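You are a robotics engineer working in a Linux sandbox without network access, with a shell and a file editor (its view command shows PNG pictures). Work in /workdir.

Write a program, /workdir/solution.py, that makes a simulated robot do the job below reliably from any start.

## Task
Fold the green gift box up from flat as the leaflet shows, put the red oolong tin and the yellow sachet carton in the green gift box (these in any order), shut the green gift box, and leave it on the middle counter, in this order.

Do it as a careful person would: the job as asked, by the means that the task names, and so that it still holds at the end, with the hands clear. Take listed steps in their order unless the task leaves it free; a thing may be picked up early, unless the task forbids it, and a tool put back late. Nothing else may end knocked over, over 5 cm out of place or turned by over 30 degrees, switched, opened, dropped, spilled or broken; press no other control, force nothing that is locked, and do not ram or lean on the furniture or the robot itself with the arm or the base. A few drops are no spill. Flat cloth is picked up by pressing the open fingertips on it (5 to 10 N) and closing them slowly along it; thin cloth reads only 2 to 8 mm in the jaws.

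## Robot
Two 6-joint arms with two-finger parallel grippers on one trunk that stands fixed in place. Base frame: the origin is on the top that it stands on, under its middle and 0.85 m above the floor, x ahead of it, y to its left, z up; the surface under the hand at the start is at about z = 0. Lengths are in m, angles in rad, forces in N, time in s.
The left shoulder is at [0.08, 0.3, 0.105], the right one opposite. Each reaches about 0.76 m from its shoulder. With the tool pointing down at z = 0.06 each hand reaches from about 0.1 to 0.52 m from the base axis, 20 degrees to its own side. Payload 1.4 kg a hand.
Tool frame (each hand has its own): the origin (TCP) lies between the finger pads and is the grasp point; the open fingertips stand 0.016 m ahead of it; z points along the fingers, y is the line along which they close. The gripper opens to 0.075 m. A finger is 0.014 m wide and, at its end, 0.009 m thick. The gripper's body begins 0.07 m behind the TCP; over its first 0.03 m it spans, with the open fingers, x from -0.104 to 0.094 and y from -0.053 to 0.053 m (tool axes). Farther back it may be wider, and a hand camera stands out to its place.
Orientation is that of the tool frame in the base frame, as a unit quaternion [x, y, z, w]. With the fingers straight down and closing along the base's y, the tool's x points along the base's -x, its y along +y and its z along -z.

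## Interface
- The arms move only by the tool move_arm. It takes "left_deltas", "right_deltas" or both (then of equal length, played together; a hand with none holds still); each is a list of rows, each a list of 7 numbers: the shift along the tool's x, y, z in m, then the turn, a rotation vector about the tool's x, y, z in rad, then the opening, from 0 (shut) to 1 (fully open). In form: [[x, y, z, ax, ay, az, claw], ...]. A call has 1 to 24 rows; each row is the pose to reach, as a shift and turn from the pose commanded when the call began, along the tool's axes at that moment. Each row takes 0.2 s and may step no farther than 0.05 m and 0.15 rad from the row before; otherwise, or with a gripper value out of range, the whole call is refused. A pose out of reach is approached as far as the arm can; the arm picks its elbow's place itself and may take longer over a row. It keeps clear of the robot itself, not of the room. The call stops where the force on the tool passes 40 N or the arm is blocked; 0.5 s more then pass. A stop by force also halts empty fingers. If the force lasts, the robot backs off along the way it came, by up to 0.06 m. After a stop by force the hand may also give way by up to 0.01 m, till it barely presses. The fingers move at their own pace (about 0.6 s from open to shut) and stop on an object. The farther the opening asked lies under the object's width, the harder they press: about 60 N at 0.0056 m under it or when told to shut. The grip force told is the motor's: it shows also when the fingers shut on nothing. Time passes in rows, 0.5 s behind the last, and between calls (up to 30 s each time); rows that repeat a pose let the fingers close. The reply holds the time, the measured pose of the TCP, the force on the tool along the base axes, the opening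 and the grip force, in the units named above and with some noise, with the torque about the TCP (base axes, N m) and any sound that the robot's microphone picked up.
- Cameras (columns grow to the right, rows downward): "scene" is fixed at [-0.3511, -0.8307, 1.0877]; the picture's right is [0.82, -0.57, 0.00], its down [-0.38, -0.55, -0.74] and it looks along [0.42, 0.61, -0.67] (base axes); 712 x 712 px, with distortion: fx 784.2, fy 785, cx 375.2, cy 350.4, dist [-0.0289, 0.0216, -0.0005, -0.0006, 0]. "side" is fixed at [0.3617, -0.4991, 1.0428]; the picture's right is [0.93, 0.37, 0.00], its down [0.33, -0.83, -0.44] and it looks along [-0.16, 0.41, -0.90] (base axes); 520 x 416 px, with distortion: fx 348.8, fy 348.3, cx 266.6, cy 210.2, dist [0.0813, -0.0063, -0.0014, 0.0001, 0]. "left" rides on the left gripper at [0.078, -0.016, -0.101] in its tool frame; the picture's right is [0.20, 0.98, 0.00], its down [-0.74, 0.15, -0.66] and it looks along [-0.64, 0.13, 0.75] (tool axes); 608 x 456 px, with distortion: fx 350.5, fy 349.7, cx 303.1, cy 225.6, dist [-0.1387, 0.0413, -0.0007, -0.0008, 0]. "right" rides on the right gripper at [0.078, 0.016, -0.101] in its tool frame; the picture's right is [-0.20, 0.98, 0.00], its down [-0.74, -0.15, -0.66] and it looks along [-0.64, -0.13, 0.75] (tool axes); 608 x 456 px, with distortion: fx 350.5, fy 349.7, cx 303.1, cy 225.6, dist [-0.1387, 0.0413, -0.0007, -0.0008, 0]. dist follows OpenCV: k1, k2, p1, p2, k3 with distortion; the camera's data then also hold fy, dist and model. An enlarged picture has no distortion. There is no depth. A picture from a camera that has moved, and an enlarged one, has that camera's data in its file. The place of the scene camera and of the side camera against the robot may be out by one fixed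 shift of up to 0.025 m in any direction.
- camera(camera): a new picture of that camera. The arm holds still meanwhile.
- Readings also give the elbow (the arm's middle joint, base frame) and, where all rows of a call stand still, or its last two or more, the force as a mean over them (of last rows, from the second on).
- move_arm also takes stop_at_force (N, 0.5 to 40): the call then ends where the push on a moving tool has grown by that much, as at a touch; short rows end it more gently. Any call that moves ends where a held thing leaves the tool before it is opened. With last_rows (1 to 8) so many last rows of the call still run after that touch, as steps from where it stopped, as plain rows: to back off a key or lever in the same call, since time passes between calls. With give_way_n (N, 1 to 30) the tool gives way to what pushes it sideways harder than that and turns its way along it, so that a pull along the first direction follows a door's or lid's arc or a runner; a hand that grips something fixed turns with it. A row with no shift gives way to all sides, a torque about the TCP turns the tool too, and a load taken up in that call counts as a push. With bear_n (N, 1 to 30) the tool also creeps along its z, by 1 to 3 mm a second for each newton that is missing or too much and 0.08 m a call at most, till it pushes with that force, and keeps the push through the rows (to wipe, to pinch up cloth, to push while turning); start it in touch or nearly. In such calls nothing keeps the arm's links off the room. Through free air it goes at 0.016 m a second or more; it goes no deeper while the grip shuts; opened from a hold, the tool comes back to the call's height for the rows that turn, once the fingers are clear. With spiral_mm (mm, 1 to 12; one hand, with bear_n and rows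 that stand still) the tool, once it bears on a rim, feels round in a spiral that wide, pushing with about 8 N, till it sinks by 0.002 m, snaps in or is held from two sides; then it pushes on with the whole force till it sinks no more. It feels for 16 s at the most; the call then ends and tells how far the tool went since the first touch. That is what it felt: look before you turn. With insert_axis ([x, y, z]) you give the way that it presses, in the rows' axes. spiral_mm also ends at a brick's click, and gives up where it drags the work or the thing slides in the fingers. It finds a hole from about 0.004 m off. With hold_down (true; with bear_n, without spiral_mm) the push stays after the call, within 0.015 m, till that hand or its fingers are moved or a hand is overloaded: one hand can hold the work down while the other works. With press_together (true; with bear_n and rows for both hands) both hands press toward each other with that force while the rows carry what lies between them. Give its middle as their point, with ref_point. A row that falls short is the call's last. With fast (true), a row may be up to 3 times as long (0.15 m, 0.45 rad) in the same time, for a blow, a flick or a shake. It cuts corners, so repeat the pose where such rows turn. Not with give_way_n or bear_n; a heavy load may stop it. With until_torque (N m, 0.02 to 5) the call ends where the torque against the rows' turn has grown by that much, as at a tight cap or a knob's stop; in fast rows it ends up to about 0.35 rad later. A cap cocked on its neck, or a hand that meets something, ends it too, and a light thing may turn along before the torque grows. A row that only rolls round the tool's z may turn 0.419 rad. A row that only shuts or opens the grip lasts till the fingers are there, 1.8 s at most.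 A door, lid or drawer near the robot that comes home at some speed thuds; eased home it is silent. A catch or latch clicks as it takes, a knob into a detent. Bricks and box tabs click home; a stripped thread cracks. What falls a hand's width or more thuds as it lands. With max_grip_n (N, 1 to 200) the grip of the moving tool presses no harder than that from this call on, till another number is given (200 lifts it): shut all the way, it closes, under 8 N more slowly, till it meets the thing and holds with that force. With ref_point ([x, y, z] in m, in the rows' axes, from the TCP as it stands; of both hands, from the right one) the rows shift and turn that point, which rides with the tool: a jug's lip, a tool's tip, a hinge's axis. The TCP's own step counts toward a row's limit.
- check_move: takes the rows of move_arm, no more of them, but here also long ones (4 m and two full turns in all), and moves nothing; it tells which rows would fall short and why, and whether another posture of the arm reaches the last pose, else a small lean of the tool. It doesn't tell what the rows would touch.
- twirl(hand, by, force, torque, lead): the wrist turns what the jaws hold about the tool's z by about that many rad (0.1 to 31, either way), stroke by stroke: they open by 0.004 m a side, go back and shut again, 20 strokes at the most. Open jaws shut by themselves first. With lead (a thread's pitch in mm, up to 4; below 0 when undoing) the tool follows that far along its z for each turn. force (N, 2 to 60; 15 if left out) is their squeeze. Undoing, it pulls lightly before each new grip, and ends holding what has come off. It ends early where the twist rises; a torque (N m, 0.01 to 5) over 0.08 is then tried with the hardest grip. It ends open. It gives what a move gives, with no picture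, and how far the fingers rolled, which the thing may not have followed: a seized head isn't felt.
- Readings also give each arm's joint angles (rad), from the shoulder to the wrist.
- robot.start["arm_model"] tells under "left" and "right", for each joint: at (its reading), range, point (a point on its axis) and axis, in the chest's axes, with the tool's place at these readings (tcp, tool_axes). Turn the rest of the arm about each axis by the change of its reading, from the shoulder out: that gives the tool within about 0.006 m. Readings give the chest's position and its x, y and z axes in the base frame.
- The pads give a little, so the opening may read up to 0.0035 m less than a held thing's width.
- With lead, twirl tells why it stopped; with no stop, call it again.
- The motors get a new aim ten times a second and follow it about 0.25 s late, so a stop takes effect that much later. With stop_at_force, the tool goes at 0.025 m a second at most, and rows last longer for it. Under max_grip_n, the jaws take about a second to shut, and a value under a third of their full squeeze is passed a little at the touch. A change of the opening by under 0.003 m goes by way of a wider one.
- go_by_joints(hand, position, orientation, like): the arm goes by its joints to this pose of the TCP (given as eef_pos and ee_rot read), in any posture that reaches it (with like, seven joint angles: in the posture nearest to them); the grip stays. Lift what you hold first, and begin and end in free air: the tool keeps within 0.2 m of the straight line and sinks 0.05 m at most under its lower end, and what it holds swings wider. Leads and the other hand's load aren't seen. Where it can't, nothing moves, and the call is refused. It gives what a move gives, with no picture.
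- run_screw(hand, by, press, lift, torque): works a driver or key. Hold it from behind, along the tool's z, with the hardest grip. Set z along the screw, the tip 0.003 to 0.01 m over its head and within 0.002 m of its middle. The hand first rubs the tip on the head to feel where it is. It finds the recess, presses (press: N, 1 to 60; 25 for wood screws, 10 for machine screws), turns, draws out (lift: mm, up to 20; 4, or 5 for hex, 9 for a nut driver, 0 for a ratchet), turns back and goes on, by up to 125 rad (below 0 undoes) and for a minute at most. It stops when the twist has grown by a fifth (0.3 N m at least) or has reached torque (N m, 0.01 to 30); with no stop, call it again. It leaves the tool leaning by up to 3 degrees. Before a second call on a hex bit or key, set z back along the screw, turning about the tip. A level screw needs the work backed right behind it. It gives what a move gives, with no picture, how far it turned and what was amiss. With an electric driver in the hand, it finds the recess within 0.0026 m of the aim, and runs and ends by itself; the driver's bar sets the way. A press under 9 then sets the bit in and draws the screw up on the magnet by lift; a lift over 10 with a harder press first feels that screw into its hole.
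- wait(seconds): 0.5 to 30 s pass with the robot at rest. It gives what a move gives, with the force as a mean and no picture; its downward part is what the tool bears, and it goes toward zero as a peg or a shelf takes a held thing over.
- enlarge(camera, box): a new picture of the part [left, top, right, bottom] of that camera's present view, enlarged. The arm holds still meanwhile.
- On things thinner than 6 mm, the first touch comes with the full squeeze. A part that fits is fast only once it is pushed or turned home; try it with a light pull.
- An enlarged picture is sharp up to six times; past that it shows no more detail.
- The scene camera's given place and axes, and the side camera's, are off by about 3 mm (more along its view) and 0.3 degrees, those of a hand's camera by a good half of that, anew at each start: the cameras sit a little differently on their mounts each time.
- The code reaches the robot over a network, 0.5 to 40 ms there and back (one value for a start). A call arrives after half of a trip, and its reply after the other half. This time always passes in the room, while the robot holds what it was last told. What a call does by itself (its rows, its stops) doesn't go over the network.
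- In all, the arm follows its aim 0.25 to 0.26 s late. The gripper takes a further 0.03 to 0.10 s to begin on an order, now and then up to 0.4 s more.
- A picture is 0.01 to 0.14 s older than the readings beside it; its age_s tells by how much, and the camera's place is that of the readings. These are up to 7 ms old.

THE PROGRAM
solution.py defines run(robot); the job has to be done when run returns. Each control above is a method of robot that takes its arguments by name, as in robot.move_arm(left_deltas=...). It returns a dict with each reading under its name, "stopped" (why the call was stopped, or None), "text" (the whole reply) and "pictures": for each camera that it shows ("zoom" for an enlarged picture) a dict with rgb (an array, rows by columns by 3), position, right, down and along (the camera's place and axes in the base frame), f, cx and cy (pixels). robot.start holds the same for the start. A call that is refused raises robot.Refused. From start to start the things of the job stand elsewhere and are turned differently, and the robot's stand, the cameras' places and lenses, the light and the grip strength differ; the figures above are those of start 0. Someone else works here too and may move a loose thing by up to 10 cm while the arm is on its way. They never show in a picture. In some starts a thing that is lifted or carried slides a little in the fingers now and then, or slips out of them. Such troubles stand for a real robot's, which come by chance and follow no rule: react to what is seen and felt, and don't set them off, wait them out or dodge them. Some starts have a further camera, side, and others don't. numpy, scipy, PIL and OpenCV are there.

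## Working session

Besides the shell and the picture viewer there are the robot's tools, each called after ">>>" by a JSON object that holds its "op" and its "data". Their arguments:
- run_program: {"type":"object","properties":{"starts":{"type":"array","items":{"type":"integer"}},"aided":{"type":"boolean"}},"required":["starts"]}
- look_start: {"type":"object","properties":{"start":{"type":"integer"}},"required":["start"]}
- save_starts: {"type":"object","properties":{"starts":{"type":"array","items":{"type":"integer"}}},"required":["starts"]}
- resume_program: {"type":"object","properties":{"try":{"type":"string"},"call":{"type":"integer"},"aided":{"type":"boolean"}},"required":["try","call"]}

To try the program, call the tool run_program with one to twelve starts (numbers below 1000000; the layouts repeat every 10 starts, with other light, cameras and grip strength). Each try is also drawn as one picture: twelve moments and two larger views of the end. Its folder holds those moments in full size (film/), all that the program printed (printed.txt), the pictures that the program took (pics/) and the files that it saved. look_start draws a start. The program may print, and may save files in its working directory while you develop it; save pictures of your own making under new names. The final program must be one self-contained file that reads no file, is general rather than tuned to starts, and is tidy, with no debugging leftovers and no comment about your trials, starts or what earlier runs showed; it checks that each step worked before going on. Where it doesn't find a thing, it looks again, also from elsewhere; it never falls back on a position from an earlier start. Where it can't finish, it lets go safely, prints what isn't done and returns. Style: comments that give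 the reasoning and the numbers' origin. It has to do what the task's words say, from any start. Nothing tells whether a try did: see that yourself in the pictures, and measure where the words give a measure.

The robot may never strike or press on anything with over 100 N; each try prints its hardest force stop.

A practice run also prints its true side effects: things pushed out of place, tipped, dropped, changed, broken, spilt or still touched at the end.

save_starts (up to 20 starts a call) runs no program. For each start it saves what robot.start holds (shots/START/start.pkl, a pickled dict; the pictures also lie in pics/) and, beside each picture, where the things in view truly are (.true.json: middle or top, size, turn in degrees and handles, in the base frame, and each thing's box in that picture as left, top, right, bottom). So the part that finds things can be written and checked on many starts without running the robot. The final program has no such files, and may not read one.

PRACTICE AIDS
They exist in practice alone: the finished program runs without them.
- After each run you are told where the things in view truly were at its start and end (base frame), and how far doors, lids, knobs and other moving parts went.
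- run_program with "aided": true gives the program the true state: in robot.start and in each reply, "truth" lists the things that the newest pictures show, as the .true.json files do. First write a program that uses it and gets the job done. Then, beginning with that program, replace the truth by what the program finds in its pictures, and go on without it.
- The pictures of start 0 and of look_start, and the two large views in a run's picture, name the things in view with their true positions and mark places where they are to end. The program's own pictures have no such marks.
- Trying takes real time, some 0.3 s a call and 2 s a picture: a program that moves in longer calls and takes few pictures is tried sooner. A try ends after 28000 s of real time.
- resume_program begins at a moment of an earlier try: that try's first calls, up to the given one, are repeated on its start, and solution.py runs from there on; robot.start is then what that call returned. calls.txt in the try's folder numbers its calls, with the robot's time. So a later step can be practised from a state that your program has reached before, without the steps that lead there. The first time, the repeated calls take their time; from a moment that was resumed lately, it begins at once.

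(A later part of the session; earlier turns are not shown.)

```bash
cd /workdir; cat src/f_job.py
```

```text
# ---------------------------------------------------------------------------------- the steps
# Folded card springs back: a crease held at some angle for five seconds comes to rest at about
# 0.66 x (angle - 12). So each is folded well past the angle that it is to keep. Of several creases
# in a row, the first to break takes all the folding; so the holder is set right beside the one meant.

SETTLE = 5


def rest_angle(folded):
    return .66 * (folded - 12)


class Job(Bench):
    """The steps of the leaflet, and the choice of the next one."""

    def __init__(self, robot):
        super().__init__(robot)
        self.tries = collections.Counter()
        self.unheard = set()    # the sides that stand, but whose tabs have not clicked

    # Making room.

    def tuck_is_free(self):
        """Whether a finger fits between the blank's far end and the leaflet, where both hands reach."""
        ends = apply(self.box(), [[TUCK_END, 45, 0], [TUCK_END, -45, 0]])
        lenient = 6 * (self.tries['pull_back',] > 1)
        return (265 < ends[:, 0].max() < self.before_leaflet(28, 400) and abs(ends[:, 1].mean() - 100) < 35 + 2 * lenient
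                and abs(wrap(self.world.state[5])) < 20 + lenient)

    def plan_pull(self, notch, away):
        """For a fingertip in this notch of the blank: the cost of the straight stroke that best frees the tuck,
        the stroke, and where the blank then lies."""
        strokes, ends = grid(range(-102, 103, 6), range(-240, 241, 8), [0]), np.array([[TUCK_END, 45, 0], [TUCK_END, -45, 0]])
        limit = max(apply(self.box(), ends)[:, 0].max(), self.before_leaflet(20, 420)) + 2
        # Sliding friction acts at u = 55 with a radius of gyration of 135 mm (from the blank's outline).
        lever, places, lack = np.cross(Z, notch - 55 * X), np.tile(self.world.state[[0, 1, 5]], (len(strokes), 1)), 0
        for _ in range(12):
            frames = flats(places)
            step = swing(np.swapaxes(frames, 1, 2), strokes / 12)
            turning = step @ lever / (135 ** 2 + lever @ lever)
            push = step - np.outer(turning, lever)
            places = places + np.c_[swing(frames, push - np.outer(turning, 55 * Y))[:, :2], np.degrees(turning)]
            tips = carry(flats(places)[:, None], ends)
            # A notch takes no push out of it, and the leaflet must not be touched.
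            lack += np.maximum(push * away, 0).sum(1) + np.maximum(tips[..., 0].max(1) - limit, 0)
        far, yaw = tips[..., 0].max(1), abs(wrap(places[:, 2]))
        miss = (2 * np.maximum(far - self.before_leaflet(42, 380), 0) + np.maximum(290 - far, 0)
                + np.maximum(abs(tips[..., 1].mean(1) - 98) - 12, 0) + 3 * np.maximum(yaw - 14, 0) + .8 * yaw)
        costs = 20 * lack + miss + .1 * length(strokes) + 99 * (length(strokes) < 20)
        return costs.min(), strokes[np.argmin(costs)], places[np.argmin(costs)]

    def hook(self, point, stroke):
        """The hand and orientation with most room for a stroke on the counter, and that room. The hand leans the
        way that it goes: a tip pushed ahead of the hand would jam on the counter."""
        options = [(-99, 'left', None)]
        for hand in HANDS:
            parked = self.parking(OTHER[hand])
            for off, tilt, camera in grid((0, -40, 40), (12, 22), range(0, 360, 30)):
                R = aimed(bearing(-stroke) + off, tilt, camera)
                poses = [standing(point + shift, R) for shift in (NIL, stroke)]
                # The finger's slanting edge would ride up on the card.
                if R[:, 0] @ unit(stroke) > -.45 and min(self.posture(hand, T)[1] for T in poses) > .05:
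                    options.append((min(self.ease(hand, T, 0, parked) for T in poses), hand, R))
        return max(options, key=lambda option: option[0])

    def pull_back(self):
        """A fingertip on the counter, hooked into a notch of the blank's outline, slides and turns it."""
        self.release()
        # Where the tip sits and the way out: beside the tuck, where there is most room, and by the side flaps.
        notches = [(np.array([u, v * side, 0]), np.array([np.sign(u), side, 0]), handicap)
                   for side in LETTER for u, v, handicap in ((213, 81.5, 0), (61, 136.5, 25), (-61, 136.5, 25))]
        for notch, away, _ in sorted(notches, key=lambda option: self.plan_pull(*option[:2])[0] + option[2]):
            beside = notch + 6 * away
            room, hand, R = self.hook(apply(self.box(), beside), self.plan_pull(notch, away)[1])
            if room > 0:
                break
        else:
            raise Trouble('no hand can get at the blank')
        self.park(OTHER[hand])
        self.approach(hand, standing(beside, self.box()[:3, :3].T @ R), 18 * Z, 0)
        B, (_, stroke, place) = self.box(), self.plan_pull(notch, away)
        level = up(self.feel({hand: standing(apply(B, beside), R)})[hand])
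        first, last = (level @ standing(apply(B, notch) + shift, R) for shift in (NIL, stroke))
        self.move(hand, way(level @ standing(apply(B, beside), R), force=-2 * Z),
                  way(first, force=unit(stroke) - 2 * Z), last, rest=2)
        off = pose(flat(*place)[:3, :3] @ (6 * away)) @ last
        self.move(hand, way(up(2) @ off, force=NIL), up(40) @ off, step=10)
        self.world.expect(flat(*place))
        self.look([hand])

    # Raising a flat panel. No finger fits under it, so the back of the shut jaws presses on its
    # end and takes it up by friction. From the counter that holds to 45 degrees, which leaves the
    # panel ajar; a second pass then sets the fingers lower than the edge and can go all the way.

    def lift_edge(self, hand, crease, along, orientation, angle, holder, force):
        point, axis, out = HINGE[crease]
        panel, reach = {'tuck': ('tuck', TUCK_END - LID_END), 'front': ('front', HEIGHT)}.get(
            crease, ('inner' + crease[-1], INNER_END - OUTER_END))
        start, level = (self.world.angles[crease] if angle > 60 else 0), 0

        def edge(bent):
            return apply(fold({crease: bent})[panel], point + along * axis + reach * out - CARD / 2 * Z)

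        below = np.clip(edge(start)[2] - 2, 0, 13)

        def touch(bent, off=0, above=0):
            R = orientation(bent)
            lower = below * (Z if bent < 90 else fold({crease: bent})[panel][:3, :3] @ out)
            return at(edge(bent) - lower + off * out + (level + above) * Z, R, [0, -8 * np.sign(R[:, 1] @ out), 16])

        def push(bent):
            return -out * np.interp(bent, [45, 90, 150], [force, 3, 1.5]) + Z * np.interp(bent, [90, 150], [0, -3])

        holder(self.box() @ touch(start, 8, 30))
        self.approach(hand, touch(start, 8), (18 + below) * Z, 0)
        if not start:
            level = self.feel({hand: self.box() @ touch(start, 6, .4)})[hand] + .4
        self.follow(hand, way(touch(start, 6), force=NIL), touch(start), way(force=push(0)), step=3)
        self.follow(hand, touch(start, 0, 2), step=1)
        rising = np.linspace(start + 2, angle, 12)[1:]
        self.follow(hand, *[way(touch(bent), force=push(bent)) for bent in rising], step=4 if angle < 60 else 6)
        self.wait(SETTLE if angle > 100 else 3)
        rest = .9 * rest_angle(angle)
        self.follow(hand, way(touch(angle - 10), force=push(angle) / 3),
                    *[way(touch(bent, 2), force=NIL) for bent in np.linspace(angle - 15, rest, 5)],
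                    touch(rest, 10), touch(rest, 10, 30))
        return max(start - 5, -3), rest_angle(angle) - 2, rest_angle(angle) + 14

    def held_by(self, hand, point, force, *orientations):
        """A holder for lift_edge. The other hand goes near its work first, while it still has a way there."""
        def holder(waiting):
            if not self.holds(hand, point):
                self.release()
                self.travel(OTHER[hand], waiting, 0)
                self.pin(hand, point, force, *orientations)
        return holder

    def lift_tuck(self):
        """The tuck becomes the handle for all that hangs on the back wall."""
        ajar = self.world.angles['tuck'] > 12
        holder = self.held_by('right', (160, -35), 25,
                              *[aimed(azimuth, 35, camera) for camera, azimuth in grid((290, 260), (20, 45))])
        outcome = self.lift_edge('left', 'tuck', 0, lambda bent: aimed(180, -3, 90), 90 if ajar else 46, holder, 5.5 if ajar else 7)
        self.inspect('left', {'tuck': outcome})

    def pinch_tuck(self):
        """Gives the grip's pose in the tuck's frame. A tuck that leans out is set upright by the shutting jaws."""
        self.release()
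        self.park('right')
        angles = self.world.angles
        upright = max(angles['tuck'], 90 - angles['back'] - angles['lid'])
        grip = inv(fold({'tuck': 90})['tuck']) @ at(HINGE['tuck'][0] + [0, 3, 14], aimed(0, 0, 90))
        T = fold({**angles, 'tuck': upright})['tuck'] @ grip
        wide = pose([28 * np.sin(np.radians(upright - angles['tuck'])) + 2, 0, 0]) @ T
        self.approach('left', wide, 45 * Z, 68)
        self.follow('left', wide, step=12)
        self.shut_on_card('left', T, 'tuck', step=3)
        self.world.expect(angles={'tuck': upright})
        return T

    def front_place(self):
        """Turned like this, the blank's front lies clear of the post, the raised lid clear of the leaflet, and the
        back wall's right ear clear of that arm's foot."""
        x = self.before_leaflet(172, 213)
        return flat(x, 40, np.interp(x, [180, 205], [-23, -28]))

    def slide(self, hand, T, to):
        self.follow(hand, T, box=to, step=12, twist=2.3, rest=1)
        self.world.expect(to)

    def raise_lid(self):
        """Bends the back crease by the tuck, which makes the blank short enough to be slid out from under the post."""
        T = self.pinch_tuck()
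        start = self.world.angles['back']
        self.slide('left', T, flat(self.before_leaflet(270, 125), 90, 0))
        self.look()
        self.holder = None    # the left hand keeps its pinch while the right one pins a side flap
        self.pin('right', (25, -170), 25, aimed(90, 20, 180))
        back, tuck = HINGE['back'][0], HINGE['tuck'][0]
        grip = about(back, start * Y) @ inv(self.box()) @ self.arms['left'].meant

        def raised(angle, pull):
            # The tuck is let out and the hand leant over, or the wrist would run out of travel;
            # a pull of 2 mm keeps lid and back wall in line.
            return (about(back, -angle * Y) @ pose([pull * min(1, angle / 20), 0, 0])
                    @ about(tuck, np.interp(angle, [0, 30, 100], [0, 20, 65]) * Y)
                    @ about(tuck + 15 * Z, -np.interp(angle, [30, 70], [0, 15]) * X) @ grip)

        self.follow('left', *[raised(angle, 2) for angle in np.linspace(start, 85, 13)[1:]], step=10)
        self.wait(SETTLE)
        self.follow('left', *[raised(angle, 0) for angle in np.linspace(85, 48, 5)[1:]], step=10)
        self.world.expect(angles={'back': 45, 'tuck': 58})
        self.release()
        self.holder = 'left', 'tuck'
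        self.park('right')
        self.slide('left', raised(48, 0), self.front_place())
        self.release()
        self.inspect('left', {'back': (-3, 38, 60), 'tuck': (20, 48, 80), 'lid': (-12, 0, 45)})

    def slide_by_tuck(self):
        self.slide('left', self.pinch_tuck(), self.front_place())
        self.release()
        self.inspect('left', {'tuck': (20, 50, 80)})

    # Leaflet, picture 2: front and back walls.

    def lift_front(self):
        def orientation(bent):    # leaning aside keeps the wrist off the raised lid
            return turn(X, -np.interp(bent, [45, 90, 120], [0, 25, 30])) @ aimed(0, np.interp(bent, [45, 90, 144], [-3, 0, 15]), 90)

        ajar = self.world.angles['front'] > 12
        outcome = self.lift_edge('left', 'front', 38, orientation, 144 if ajar else 46,
                                 self.held_by('right', (7, -37), 25, aimed(135, 32, 255)), 6 if ajar else 8)
        if ajar:
            self.release()
        self.inspect('left', {'front': outcome, 'front earL': (-20, -5, 10)} if ajar else {'front': outcome})

    def fold_back(self):
        """Pinched by its ear, the back wall can be folded against the counter. Past 137 degrees the ears
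        bear on the floor, and a fingertip of the other hand presses it on to about 149."""
        self.release()
        self.park('left')
        start, x = self.world.angles['back'], self.before_leaflet(131, 255)
        midway, to = flat(x, 58, 0), flat(x, 58, np.interp(x, [225, 255], [16, 2]))    # or the right arm folds up on itself
        # The fingers lie in the ear's plane: steeper, they would touch the wing; flatter, the camera meets the arm's foot.
        grip = at([HALF_DEPTH + 40, -100, CARD / 2], np.c_[heading(222), Z, heading(132)])
        self.pinch('right', fold({'back': start})['back'] @ grip, 'back ear', 48, 30)
        places = [mix(self.box(), midway, share) for share in (.25, .5, .75, 1)]
        places += [mix(midway, to, share) for share in (.1, .4, .7, 1)]
        self.move('right', *[way(place @ fold({'back': angle})['back'] @ grip, force=-3 * Z)
                             for place, angle in zip(places, np.linspace(start, 137, 9)[1:])], step=10, rest=1)
        self.world.expect(to, {'back': 133, 'lid': 0})
        self.look(ranges={'back': (100, 145), 'lid': (-25, 15)})
        angles = self.world.angles

        def press(angle):
            return against({**angles, 'back': angle}, 'back', (HALF_DEPTH + 50, 45), aimed(270, 15, 200))

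        self.approach('left', press(angles['back'] - 4), [8, 0, 20], 0)
        # The finger must bear on the wall before the ear is let go: on a wall that has sprung up it would slip.
        self.follow('left', press(angles['back'] - 4), way(press(angles['back'] + 3), force=-5 * Z), step=4, rest=1)
        self.release()
        self.follow('left', *[way(press(angle), force=-6 * Z) for angle in (145, 151, 156)], step=3)
        self.wait(SETTLE + 1)
        self.follow('left', way(press(140), force=NIL), press(125), pose([5, 5, 0]) @ press(110),
                    pose([15, 30, 0]) @ press(100), pose([20, 90, 15]) @ press(100), step=10)
        self.world.expect(angles={'back earL': -12, 'back earR': -12, 'lid': 0, 'back': 85})
        self.park('right')
        self.inspect('left', {'back': (40, 85, 110), 'front': (50, 82, 100), 'lid': (-20, 0, 25), 'tuck': (20, 48, 70)})

    # Pictures 3 to 5, one side after the other: the hand of that side works and the other one holds.

    def side_place(self, side):
        return flat(self.before_leaflet(135, 242), -35 * side, 0)

    def break_top(self, side):
        """The crease over the outer wall must be broken first. Else the inner wall alone folds, and lands on the ears."""
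        hand, other, k = HAND_AT[side], HAND_AT[-side], LETTER[side]
        point = (-10, 101 * side)
        if not self.holds(other, point) and np.any(np.greater(gap(self.box(), self.side_place(side)), (18, 8))):
< truncated lines 261-465 >
... Trouble(f'the {name} is not in the jaws')

    def unhand(self, hand):
        self.arms[hand].load = None
        self.move(hand, way(opening=min(self.width(hand) + 8, OPEN)), rest=4, max_grip_n=200)

    def put_down(self, hand, tilt=12):
        """Lays what the hand holds on the counter, outside the arm's foot and clear of the blank."""
        name, side = self.arms[hand].load, SIGN[hand]
        G = max((at([x, y * side, 7.5], aimed(yaw, tilt, 180 + yaw, side))
                 for y, x, yaw in grid((400, 440), (260, 300), (30, 0, 60))), key=lambda G: self.ease(hand, G, OPEN))
        self.travel(hand, up(35) @ G)
        self.move(hand, G, step=6, rest=1)
        self.unhand(hand)
        self.move(hand, way(up(60) @ G, OPEN), step=12)
        self.note_item(name, pose([*G[:2, 3], ITEMS[name][2] / 2], turn(Z, bearing(G[:3, 0]))))
        self.locate(name, hand)

    def set_aside(self, name):
        if name not in self.world.items:
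            self.locate(name)
        if self.in_the_way(name):
            hand, tilt, _ = self.pick(name)
            self.put_down(hand, tilt)
            self.park(hand)

    def count_in(self, name, hand):
        """Looks into the box, and counts the item as packed if it lies between the walls."""
        height = CARD + sum(ITEMS[other][2] for other in self.packed)
        spots = apply(self.box(), grid((-20, 0, 20), (-40, -20, 0, 20, 40), [height + 17]))
        self.face(hand, spots.mean(0), spots)
        views = self.look([hand])
        T = self.world.find_item(views + [self.view(source, spots, 90) for source in self.fixed], name, spots.mean(0), height)
        if T is not None and np.all(abs(apply(inv(self.box()), T[:3, 3])[:2]) < (HALF_DEPTH - 12, HALF_WIDTH - 25)):
            self.packed.append(name)
            self.note_item(name, None)
        self.park(hand)
        return name in self.packed

    def pack(self, name):
        """The open jaws would not fit in the box, so the item is let go 25 mm over its place, under the
        overhang of the tuck. It comes in from the front, with the hand leant back."""
        self.release()
        self.park(*HANDS)
        self.look()
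        if self.tries['pack', name] > 1 and self.count_in(name, 'right'):    # it may have slipped out over the box
            return
        hand, tilt, off = self.pick(name)
        side = SIGN[hand]
        G = at([7, (off - 4) * side, 35], turn(Y, -14) @ aimed(270, tilt, 90, side))
        over, outside = pose([-22, 0, 55]) @ G, pose([-82, 0, 65]) @ G
        self.approach(hand, outside, NIL, None)
        self.check_grip(hand, name)
        self.follow(hand, over, G, rest=1)
        self.unhand(hand)
        self.follow(hand, over, outside, step=12)
        self.count_in(name, hand)

    # Pictures 6 and 7: the wings, and the lid with its tuck.

    def fold_wing(self, side):
        """From the side, the front finger sweeps the wing round while the other one passes behind the lid;
        then the jaws squeeze it flat on the lid."""
        hand, wing = HAND_AT[side], 'wing' + LETTER[side]
        self.hold_front(HAND_AT[-side], flat(self.before_leaflet(135, 235), -20 * side, 0), 8)
        now, R = self.world.angles, aimed(270, 68, 90, side)

        def sweep(angle, back, lid, reach, force):
            angles, point = {**now, wing: angle, 'back': back, 'lid': lid}, (148, side * (WING_FOOT + reach))
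            opening = np.clip(72 - apply(fold(angles)[wing], [*point, 0])[0], 0, 62) if angle > 30 else 0
            T = against(angles, wing, point, R, opening, [0, -np.sign(R[0, 1]) * (opening / 2 + 4), 16])
            return way(T, opening, force * inward(angles, wing))

        def squeeze(ahead, opening):
            return way(at(apply(fold({'back': 87})['lid'], [150, 46 * side, CARD]) - ahead * X, R), opening, NIL)

        # The lid yields to the push until the wing's crease breaks, and to the other side afterwards.
        keys = [(12, 90, 6, 32, 3), (28, 90, 10, 34, 4.5), (50, 90, 8, 36, 3.5), (70, 90, 4, 34, 2.5),
                (90, 89, 0, 32, 2), (112, 87, -3, 31, 2), (132, 86, -5, 30, 3)]
        first = sweep(now[wing], now['back'], now['lid'], 30, 0)
        behind = pose(-6 * inward(now, wing)) @ first[0]
        self.approach(hand, behind, [5, 45 * side, 15], first[1])
        self.follow(hand, behind, step=6)
        self.follow(hand, first, *[sweep(*key) for key in keys if key[0] > now[wing] + 8], step=7)
        for opening in (22, 5):
            self.follow(hand, squeeze(opening / 2 - 3, opening), step=5, rest=3)
        self.wait(SETTLE)
        T = squeeze(28, OPEN)    # the front finger must clear the wing's end as that springs back
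        self.follow(hand, T, step=35, rest=2)
        self.follow(hand, T[0] @ up(-70))
        self.inspect(hand, {wing: (-10, 92, 130), 'lid': (-15, 0, 30), 'tuck': (20, 48, 80)})

    def shut_lid(self):
        """The jaws straddle the ridge between lid and tuck. Pressing down, the front finger folds the tuck under;
        then the hand swings the lid down with the tuck held in, and at last one finger presses it home."""
        to = flat(self.before_leaflet(125, 245), -28, -20)    # turned so that the right wrist has its travel
        if np.any(np.greater(gap(self.box(), to), (15, 6))) and self.world.angles['lid'] < 20:
            self.hold_front('left', to, 2)
        self.release()
        if self.world.angles['lid'] < 20:
            self.park('left')
            self.look()
        else:    # on a lid that is half down already, the push on the tuck would slide the box
            self.park('right')
            self.press_wall(1, at([0, HALF_WIDTH + 2, HEIGHT + CARD], aimed(270, 38, 180)), 12, [4])
            self.holder = 'left', (0, HALF_WIDTH)
        now = self.world.angles

        def astride(lid, tuck, reach, lean, clear, ahead, down):
            poses = fold({'back': 90, 'lid': lid, 'tuck': tuck})
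            point, R = apply(poses['tuck'], [LID_END + reach, 0, 0]), turn(Y, lean - lid) @ aimed(270, 24, 90, -1)
            across = R[:, 1] * np.sign(R[0, 1])
            opening = np.clip(apply(inv(poses['lid']), point)[2] / -(across @ poses['lid'][:3, 2]) + clear, 0, OPEN)
            return way(at(point + across * opening / 2, R), opening, [-ahead, 0, -down])

        # On the way down the rear finger keeps 14 mm behind the lid, or it would land on the ridge and tip the box.
        lid = min(now['lid'] + now['back'] - 90, 47)
        folding = [(lid, tuck, 42, 8 + (tuck - 45) / 19 + .38 * lid, 14, 0, 2) for tuck in (85, 105, 124) if tuck > now['tuck'] + 5]
        # The tuck's end clears the front wall, at a lid angle of 57, only if it is folded past 107. By then a push
        # would slide the box, so the jaws pinch the ridge instead, till the wings stop the tuck at about 118.
        swinging = [(5, 124, 44, 14, 0, 1, 3), (18, 124, 44, 18, -1, 2.5, 4), (33, 124, 44, 22, -2, 1.5, 4),
                    (46, 124, 44, 26, -3, .5, 3), (57, 122, 42, 30, -3, 0, 3)]
        entering = [(66, 113, 32, 32, -3, 0, 3), (75, 106, 24, 38, 0, 0, 3)]
        T, opening, _ = astride(now['lid'] + now['back'] - 90, now['tuck'], 42, 8 + .38 * lid, 14, 0, 0)
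        self.approach('right', up(6) @ T, 15 * Z, opening)
        self.follow('right', up(6) @ T, *[astride(*key) for key in folding + [key for key in swinging if key[0] > lid + 3]], step=6)
        self.follow('right', *[astride(*key) for key in entering], step=6)
        self.release()
        self.follow('right', self.on_lid(75, 2), step=4, rest=1)
        self.press_home()

    @staticmethod
    def on_lid(lid, force):
        """The front finger of the open jaws on the lid, 25 mm behind the tuck."""
        R = turn(Y, -28) @ aimed(270, 20, 90, -1)
        point = apply(fold({'back': 90, 'lid': lid})['lid'], [187, 0, 0])
        return way(at(point, R, [0, 35 * np.sign(R[0, 1]), 16]), 70, -force * Z)

    def press_home(self):
        """A lid whose tuck has stayed outside springs half open again, and shows green where the counter should
        be. The hand keeps clear of such a lid till it has seen that there is none."""
        self.follow('right', self.on_lid(82, 3), self.on_lid(90, 3), self.on_lid(90, 9), step=4, rest=1)
        self.wait(3)
        T, _, _ = self.on_lid(90, 0)
        self.follow('right', way(T, force=NIL), up(100) @ T, step=8)
        shut, sprung, used, areas = {'lid': 90, 'tuck': 89}, {'lid': 54, 'tuck': 52}, [], 0
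        self.world.expect(angles=sprung)
        points = apply(fold(self.world.angles, self.box())['tuck'], grid((230, 260), range(-60, 61, 20), [0]))
        for _ in range(4):
            areas += self.world.green_beyond([self.view('right')] + [self.view(source, points, 90) for source in self.fixed], shut)
            if areas.sum() > 1500:
                break
            used.append(self.face('right', points.mean(0), points, used=used))
        if areas[0] < areas[1] / 2:
            self.inspect('right', {'lid': (74, 90, 95), 'tuck': (87, 89, 91)})
        else:
            self.inspect('right', {'lid': (40, 54, 75), 'tuck': (-5, 52, 70)})

    def press_lid(self):
        """Once more, for a lid whose tuck is in but not all the way."""
        self.approach('right', self.on_lid(72, 0)[0], 10 * Z, 70)
        self.press_home()

    # The order of the work.

    def is_shut(self):
        return self.world.angles['back'] + self.world.angles['lid'] > 172

    def next_step(self):
        """The first thing that the box, as last seen, still needs: a method and its arguments, or None."""
        angles, locked = self.world.angles, self.world.locked
        if not locked:
            for name in ITEMS:
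                if self.in_the_way(name):
                    return self.set_aside, name
            if angles['back'] < 26:
                return (self.raise_lid if angles['tuck'] > 36 else self.lift_tuck if self.tuck_is_free() else self.pull_back),
            if angles['front'] < 66 and angles['back'] < 60:
                far = np.any(np.greater(gap(self.box(), self.front_place()), (25, 12)))
                return (self.slide_by_tuck if far else self.lift_front),
            untouched = max(angles[name] for name in CREASES if 'ear' in name or 'top' in name) < 12
            if angles['back'] < (84 if untouched and self.tries['fold_back',] < 2 else 68):
                return self.fold_back,
        for side in self.unheard:
            if self.tries['seat_tab', side] < 3:
                return self.seat_tab, side
        for side, k in LETTER.items():
            if 'outer' + k in locked:
                continue
            if angles['outer' + k] + angles['top' + k] + angles['inner' + k] < 11:
                return self.break_top, side
            for wall in ('back', 'front'):
                if angles[f'{wall} ear{k}'] < 68 and angles['outer' + k] < 30:
                    return self.fold_ear, side, wall
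            if angles['outer' + k] < 30:
                return self.raise_side, side
            leaning = angles['back'] < 84 and not locked and self.tries['set_back_upright', side] < 2
            return (self.set_back_upright if leaning else self.roll_side), side
        for name in ('carton', 'tin'):
            if name not in self.packed:
                return self.pack, name
        if not self.is_shut():
            for side, k in LETTER.items():
                # Only wings that lean inward stop the tuck from being folded so far that it loses its spring.
                if angles['wing' + k] < (95 if self.tries['fold_wing', side] < 3 else 76) and angles['lid'] < 20:
                    return self.fold_wing, side
            if angles['lid'] > 70 and angles['tuck'] > 80:
                return (self.press_lid,) if self.tries['press_lid',] < 2 else None
            if angles['tuck'] < 25 or angles['lid'] > 62:
                raise Trouble('the tuck cannot be got at')
            return self.shut_lid,
        return None

    def let_go(self):
        """Ends every grip and push gently and takes the hands away, whatever else has gone wrong."""
        self.holder = None
        self.wait(1)    # jaws that have lost their item go on shutting
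        for hand, arm in self.arms.items():
            if arm.load and not self.in_jaws(hand, arm.load):
                arm.load = None
            with contextlib.suppress(Trouble):
                if arm.load:
                    self.put_down(hand)
                arm.meant, arm.force = self.tool(hand), NIL    # a move that was cut short is not taken up again
                self.move(hand, way(), max_grip_n=200)
                self.withdraw(hand, min(self.width(hand) + 25, OPEN) if self.width(hand) > .7 else 0, 35)
        self.park_if_possible()

    def park_if_possible(self):
        for hand in HANDS:
            with contextlib.suppress(Trouble):
                self.park(hand)

    def recover(self):
        """After a mishap nothing is taken for granted: the box is measured again from both sides."""
        self.let_go()
        used = {hand: [] for hand in HANDS}
        for _ in range(4):
            middle, points = apply(self.box(), 45 * Z), rim(self.world.angles, self.world.box)
            for hand in HANDS:
                with contextlib.suppress(Trouble):
                    used[hand].append(self.face(hand, middle, points, used=used[hand]))
            self.look(HANDS)
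            if self.world.agreement > POOR_FIT:
                return self.park_if_possible()
        raise Trouble('the box is no longer to be recognised')

    def missing(self):
        checks = {'the box is not folded up': len(self.world.locked) == 10, 'a tab was not heard to lock': not self.unheard,
                  **{f'the {name} is not in the box': name in self.packed for name in ITEMS},
                  'the lid is not shut': self.is_shut()}
        return [lack for lack, fine in checks.items() if not fine]

    def work(self):
        """Does step after step, each a few times at most."""
        while step := self.next_step():
            method, *arguments = step
            label = method.__name__, *arguments
            self.tries[label] += 1
            if self.tries[label] > 10:
                raise Trouble(f'there is no way on from the step {method.__name__}')
            try:
                method(*arguments)
                if self.world.agreement < POOR_FIT:
                    raise Trouble('the box does not look as it should')
            except Trouble as trouble:
                print(f'Starting afresh after {method.__name__}: {trouble}')
                self.recover()
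        self.release()
        self.park(*HANDS)


def run(robot):
    job = Job(robot)
    try:
        job.get_bearings()
        job.work()
    except Trouble as trouble:
        print('Giving up:', trouble)
        job.let_go()
    print('Not done: ' + '; '.join(job.missing()) if job.missing() else 'The box is folded, packed and shut.')
```

```bash
cd /workdir; sed -n 255,470p src/f_job.py
```

```text
    def break_top(self, side):
        """The crease over the outer wall must be broken first. Else the inner wall alone folds, and lands on the ears."""
        hand, other, k = HAND_AT[side], HAND_AT[-side], LETTER[side]
        point = (-10, 101 * side)
        if not self.holds(other, point) and np.any(np.greater(gap(self.box(), self.side_place(side)), (18, 8))):
            self.hold_front(other, self.side_place(side), 2)
        force = min(5 + self.tries['break_top', side], 9)    # firmer each time that the finger has slipped
        outcome = self.lift_edge(hand, 'top' + k, -20 * side, lambda bent: aimed(270, -3, 180, side), 50,
                                 self.held_by(other, point, 22, aimed(45, 36, 195, side)), force)
        self.inspect(hand, {'top' + k: outcome, 'inner' + k: (-5, 1, 30), 'outer' + k: (-3, 0, 30)})

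    def fold_ear(self, side, wall):
        """Pushes low on the ear: higher up, the push would tip its wall over instead."""
        hand, ear = HAND_AT[side], f'{wall} ear{LETTER[side]}'
        self.hold_front(HAND_AT[-side], self.side_place(side))
        # fold, and the hand's azimuth, tilt and camera that keep it clear of the lid and the other hand
        table = {'back': [(0, 308, 45, 220), (45, 308, 45, 218), (90, 305, 45, 218), (120, 300, 46, 222), (150, 300, 46, 225)],
                 'front': [(0, 325, 35, 205), (45, 320, 35, 220), (90, 310, 35, 225), (120, 300, 35, 232), (150, 290, 35, 235)]}
        start, point = self.world.angles[ear], ((HALF_DEPTH + 11) * (1 if wall == 'back' else -1), side * (EAR_FOOT + 40))

        def push(angle, force=0):
            angles = {'back': 87, 'front': 88, ear: angle}
            return way(against(angles, ear, point, aimed(*blend(angle, table[wall]), side)), force=force * inward(angles, ear))

        behind = pose(3 * Z - 6 * push(start, 1.5)[2]) @ push(start)[0]
        self.approach(hand, behind, [0, 10 * side, 18], 0)
        self.follow(hand, behind, step=6)
        self.follow(hand, *[push(angle, 1.5) for angle in np.linspace(start, 136, 13)], step=10)
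        self.wait(SETTLE)
        self.follow(hand, *[push(angle) for angle in np.linspace(136, 78, 6)], pose([0, 40 * side, 30]) @ push(78)[0], step=12)
        self.inspect(hand, {ear: (-20, 84, 120)})

    @staticmethod
    def astride_side(side, point, tilt, forward, opening):
        """Jaws that open across a side wall, with the edge of the outer pad at a point."""
        return at(point, turn(X, -side * tilt) @ aimed(0, forward, 180), [0, side * opening / 2, 16])

    def raise_side(self, side):
        """Sets the inner wall upright with one finger, pinches it, and bends the outer wall's foot by it."""
        hand, k = HAND_AT[side], LETTER[side]
        self.hold_front(HAND_AT[-side], self.side_place(side))
        angles = self.world.angles

        def end(top):
            poses = fold({'outer' + k: angles['outer' + k] * (90 - top) / 70, 'top' + k: top})
            return apply(poses['inner' + k], [-22, side * INNER_END, 0])

        start = angles['top' + k] + angles['inner' + k]
        below = np.clip(end(start)[2] - 2.5, 0, 13)

        def touch(top, off=0, force=0):
            point = end(top) + [0, side * off, -below]
            opening = np.clip(abs(point[1]) - 132, 18, OPEN)    # the inner finger stays over the outer wall
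            return way(self.astride_side(side, point, 3, np.interp(top, [35, 88], [0, 20]), opening), opening, -side * force * Y)

        def held(outer):
            level = turn(X, -side * 8 * outer / 90)
            crease = apply(fold({'outer' + k: outer})['outer' + k], [-8, side * OUTER_END, CARD / 2])
            return at(crease + 38 * level[:, 2], level @ aimed(0, 20, 180))

        T, opening, _ = touch(start, 7)
        self.approach(hand, T, 22 * Z, opening)
        self.follow(hand, T, step=6)
        self.follow(hand, touch(start), touch(start, force=4), step=3)
        self.follow(hand, *[touch(top, force=np.interp(top, [25, 60, 88], [4, 2.5, 1]))
                            for top in np.linspace(start, 88, 9)[1:]], step=5)
        self.follow(hand, way(held(0), 15, NIL), way(opening=0), step=6, rest=3)
        if self.width(hand) > .7:
            self.follow(hand, *[way(held(outer), force=1.5 * inward({'outer' + k: outer}, 'outer' + k))
                                for outer in np.linspace(0, 90, 9)[1:]], step=7, rest=2)
            self.wait(SETTLE)
            self.follow(hand, *[way(held(outer), force=NIL) for outer in (80, 68, 55)])
        T = inv(self.box()) @ self.arms[hand].meant
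        self.follow(hand, way(opening=8), way(up(8) @ T, 45), way(pose([0, 5 * side, 45]) @ T, 52))
        self.inspect(hand, {'outer' + k: (-3, 47, 75), 'top' + k: (-3, 24, 80), 'inner' + k: (-5, 1, 60)})

    def set_back_upright(self, side):
        """A wall that leans out lifts its ear's corner into the way of the wall that is rolled over it."""
        hand, wing, angles = HAND_AT[side], 'wing' + LETTER[side], self.world.angles
        self.hold_front(HAND_AT[-side], self.side_place(side))

        def push(back):
            return against({**angles, 'back': back}, wing, (165, 98 * side), aimed(284, 46, 115, side))

        behind = pose([8, 0, 0]) @ push(angles['back'])
        self.approach(hand, behind, [6, 25 * side, 15], 0)
        self.follow(hand, behind, push(angles['back']), push(95), step=5, rest=3)
        self.follow(hand, push(78), pose([8, 50 * side, 30]) @ push(78))
        self.inspect(hand, {'back': (60, 88, 100)})

    def roll_side(self, side):
        """One finger sweeps the inner wall up and over the ears; then the jaws, astride the wall, squeeze it home."""
        hand, k = HAND_AT[side], LETTER[side]
        self.hold_front(HAND_AT[-side], self.side_place(side))
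        chain = ['outer' + k, 'top' + k, 'inner' + k]
        start = [self.world.angles[name] for name in chain]

        def sweep(angles, tilt, forward, u, opening, force):
            angles, R = dict(zip(chain, angles)), turn(X, -side * tilt) @ aimed(0, forward, 180)
            T = against(angles, chain[2], (u, side * (TOP_END + 26)), R, opening, [0, -side * (opening / 2 + 4), 16])
            return way(T, opening, force * inward(angles, chain[2]))

        def astride(tilt, opening, depth, outer=90):
            point = apply(fold({chain[0]: outer})[chain[0]], [-1, side * (OUTER_END - depth), 0])
            return way(self.astride_side(side, point, tilt, 33, opening), opening, NIL)

        if sum(start) < 250:
            self.clicked = False
        if sum(start) < 150:
            first = sweep(start, 36, 20, -5, 44, 1.5)
            self.approach(hand, pose([0, 7 * side, 0]) @ first[0], [0, 12 * side, 8], 44)
            self.follow(hand, pose([0, 7 * side, 0]) @ first[0], first,
                        *[sweep(np.maximum(angles, start), *rest) for angles, *rest in (
                            ((70, 45, 5), 36, 30, 0, 44, 1.5), ((90, 55, 8), 36, 35, 3, 44, 1.5),
                            ((90, 75, 10), 34, 36, 3, 42, 2.5), ((90, 92, 12), 30, 36, 2, 40, 3))], step=7)
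        else:    # rolled over already: the outer finger sets the wall upright before the other one comes down
            behind = pose([0, 6 * side, 0]) @ astride(45, 58, 13, start[0])[0]
            self.approach(hand, behind, [0, 12 * side, 14], 58)
            self.follow(hand, behind, *[astride(45, 58, 13, outer) for outer in np.linspace(start[0], 90, 3)],
                        astride(30, 46, 20), step=6)
        if self.world.locked:    # the finished side now holds the walls, and the hands would be too close
            self.release()
            self.park(HAND_AT[-side])
        self.follow(hand, astride(20, 36, 22), astride(8, 32, 32), step=6)
        # The tab must scrape over the floor. Only jaws that reach well down the wall overcome that friction.
        for depth in (44, 49, 49):
            self.follow(hand, astride(0, 28, depth), step=6, rest=1)
            self.follow(hand, way(astride(0, 12, depth)[0], 0), step=6, rest=5)
            if self.width(hand) < 11.5:    # a finished wall is 9.7 mm thick
                break
        # That has pushed the wall's top up. Pressing down while the grip is eased drops the tab into its slot.
        T = self.arms[hand].meant = self.tool(hand)
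        self.move(hand, way(T, 0, -18 * Z), rest=1)
        self.move(hand, way(up(-1) @ T, 7), way(up(-3) @ T, 8), way(up(-5) @ T, 9), step=1, rest=2)
        T = astride(0, 9.7, 46)[0]
        self.follow(hand, way(T, 24, NIL), step=35, rest=2)
        self.follow(hand, way(up(10) @ T, 56), up(70) @ T, step=14)
        self.inspect(hand, {chain[0]: (25, 89, 96), chain[2]: (0, 96, 105), chain[1]: (15, 83, 95)})
        outer, top, inner = (self.world.angles[name] for name in chain)
        if outer > 82 and outer + top + inner > 250:
            self.world.locked.update({chain[0]: 90, chain[1]: 83, chain[2]: 96, 'front ear' + k: 89, 'back ear' + k: 89})
            self.world.expect(angles=self.world.locked)
            if not self.clicked:
                self.unheard.add(side)

    def press_wall(self, side, T, down, inwards):
        """Presses on a finished side wall with one inward push after the other. Without that push the box would
        tip over, as the wall stands on the floor's very edge."""
        self.approach(HAND_AT[side], T, [0, 5 * side, 14], 0)
        self.follow(HAND_AT[side], T, *[way(force=[0, -side * push, -down]) for push in inwards], step=4, rest=1)

    def seat_tab(self, side):
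        """A tab that has not clicked sticks in the mouth of its slot: a corner of the fingertips presses on the
        middle of the wall's top, and rocks it."""
        T = standing([-6, 72.5 * side, HEIGHT + CARD], turn(X, -28 * side) @ aimed(0, 30, 180))
        self.hold_front(HAND_AT[-side], self.side_place(side))
        if not self.clicked:
            self.press_wall(side, T, 22, (3, 6, 2, 6, 3))
            self.withdraw(HAND_AT[side], 0, 22)
        if self.clicked:
            self.unheard.remove(side)
        self.look([HAND_AT[side]])

    # The items.

    def in_the_way(self, name):
        """Whether it lies where the blank is slid about: within 285 mm of the middle between the arms."""
        T = self.world.items.get(name)
        return T is None or np.min(abs(apply(T, grid((-.5, .5), (-.5, .5), [0]) * ITEMS[name])[:, 1])) < 285

    def pick(self, name):
        """Grips an item across its width. Gives the hand, its tilt, and how far off the middle it grips (towards its camera)."""
        self.release()
        T = self.locate(name)
        hand = 'left' if T[1, 3] > 0 else 'right'
        self.park(OTHER[hand])

        def grips(T):
            return [(at([*T[:2, 3], 7] + off * heading(camera), aimed(camera + 180, tilt, camera)), tilt, off)
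                    for tilt, camera, off in grid((12, 0, 24), bearing(T[:3, 0]) + np.array([0, 180]), (0, -18, 18))]

        def ease(option):
            return self.ease(hand, option[0], OPEN) - abs(option[1] - 12) / 4 - abs(option[2]) / 3

        for _ in range(4):
            G = max(grips(T), key=ease)[0]    # from 25 mm towards the camera, the whole item is in the picture
            self.travel(hand, max((up(55) @ G @ pose(shift * X) for shift in (25, 0)),
                                  key=lambda above: min(self.ease(hand, above, OPEN), 10)), OPEN)
            before, T = T, self.locate(name, hand)
            G, tilt, off = max(grips(T), key=lambda option: ease(option) - gap(option[0], self.tool(hand))[1])
            if norm((T - before)[:2, 3]) < 15 and gap(G, self.tool(hand))[1] < 20:
                break
        else:
            raise Trouble(f'the {name} does not keep still')
        self.move(hand, up(35) @ G, step=10, rest=1)
        self.move(hand, G, stop_at_force=22)
        self.move(hand, way(G, 0), rest=9, max_grip_n=20)    # at this gentle grip the jaws shut by 16 mm a second
        self.check_grip(hand, name)
        self.note_item(name, None)
        self.arms[hand].load = name
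        self.move(hand, up(45) @ G, step=10)
        self.check_grip(hand, name)
        return hand, tilt, off

    def in_jaws(self, hand, name):
        return abs(self.width(hand) - ITEMS[name][1]) < 6

    def check_grip(self, hand, name):
        if not self.in_jaws(hand, name):
            raise Trouble(f'the {name} is not in the jaws')

    def unhand(self, hand):
        self.arms[hand].load = None
        self.move(hand, way(opening=min(self.width(hand) + 8, OPEN)), rest=4, max_grip_n=200)
```

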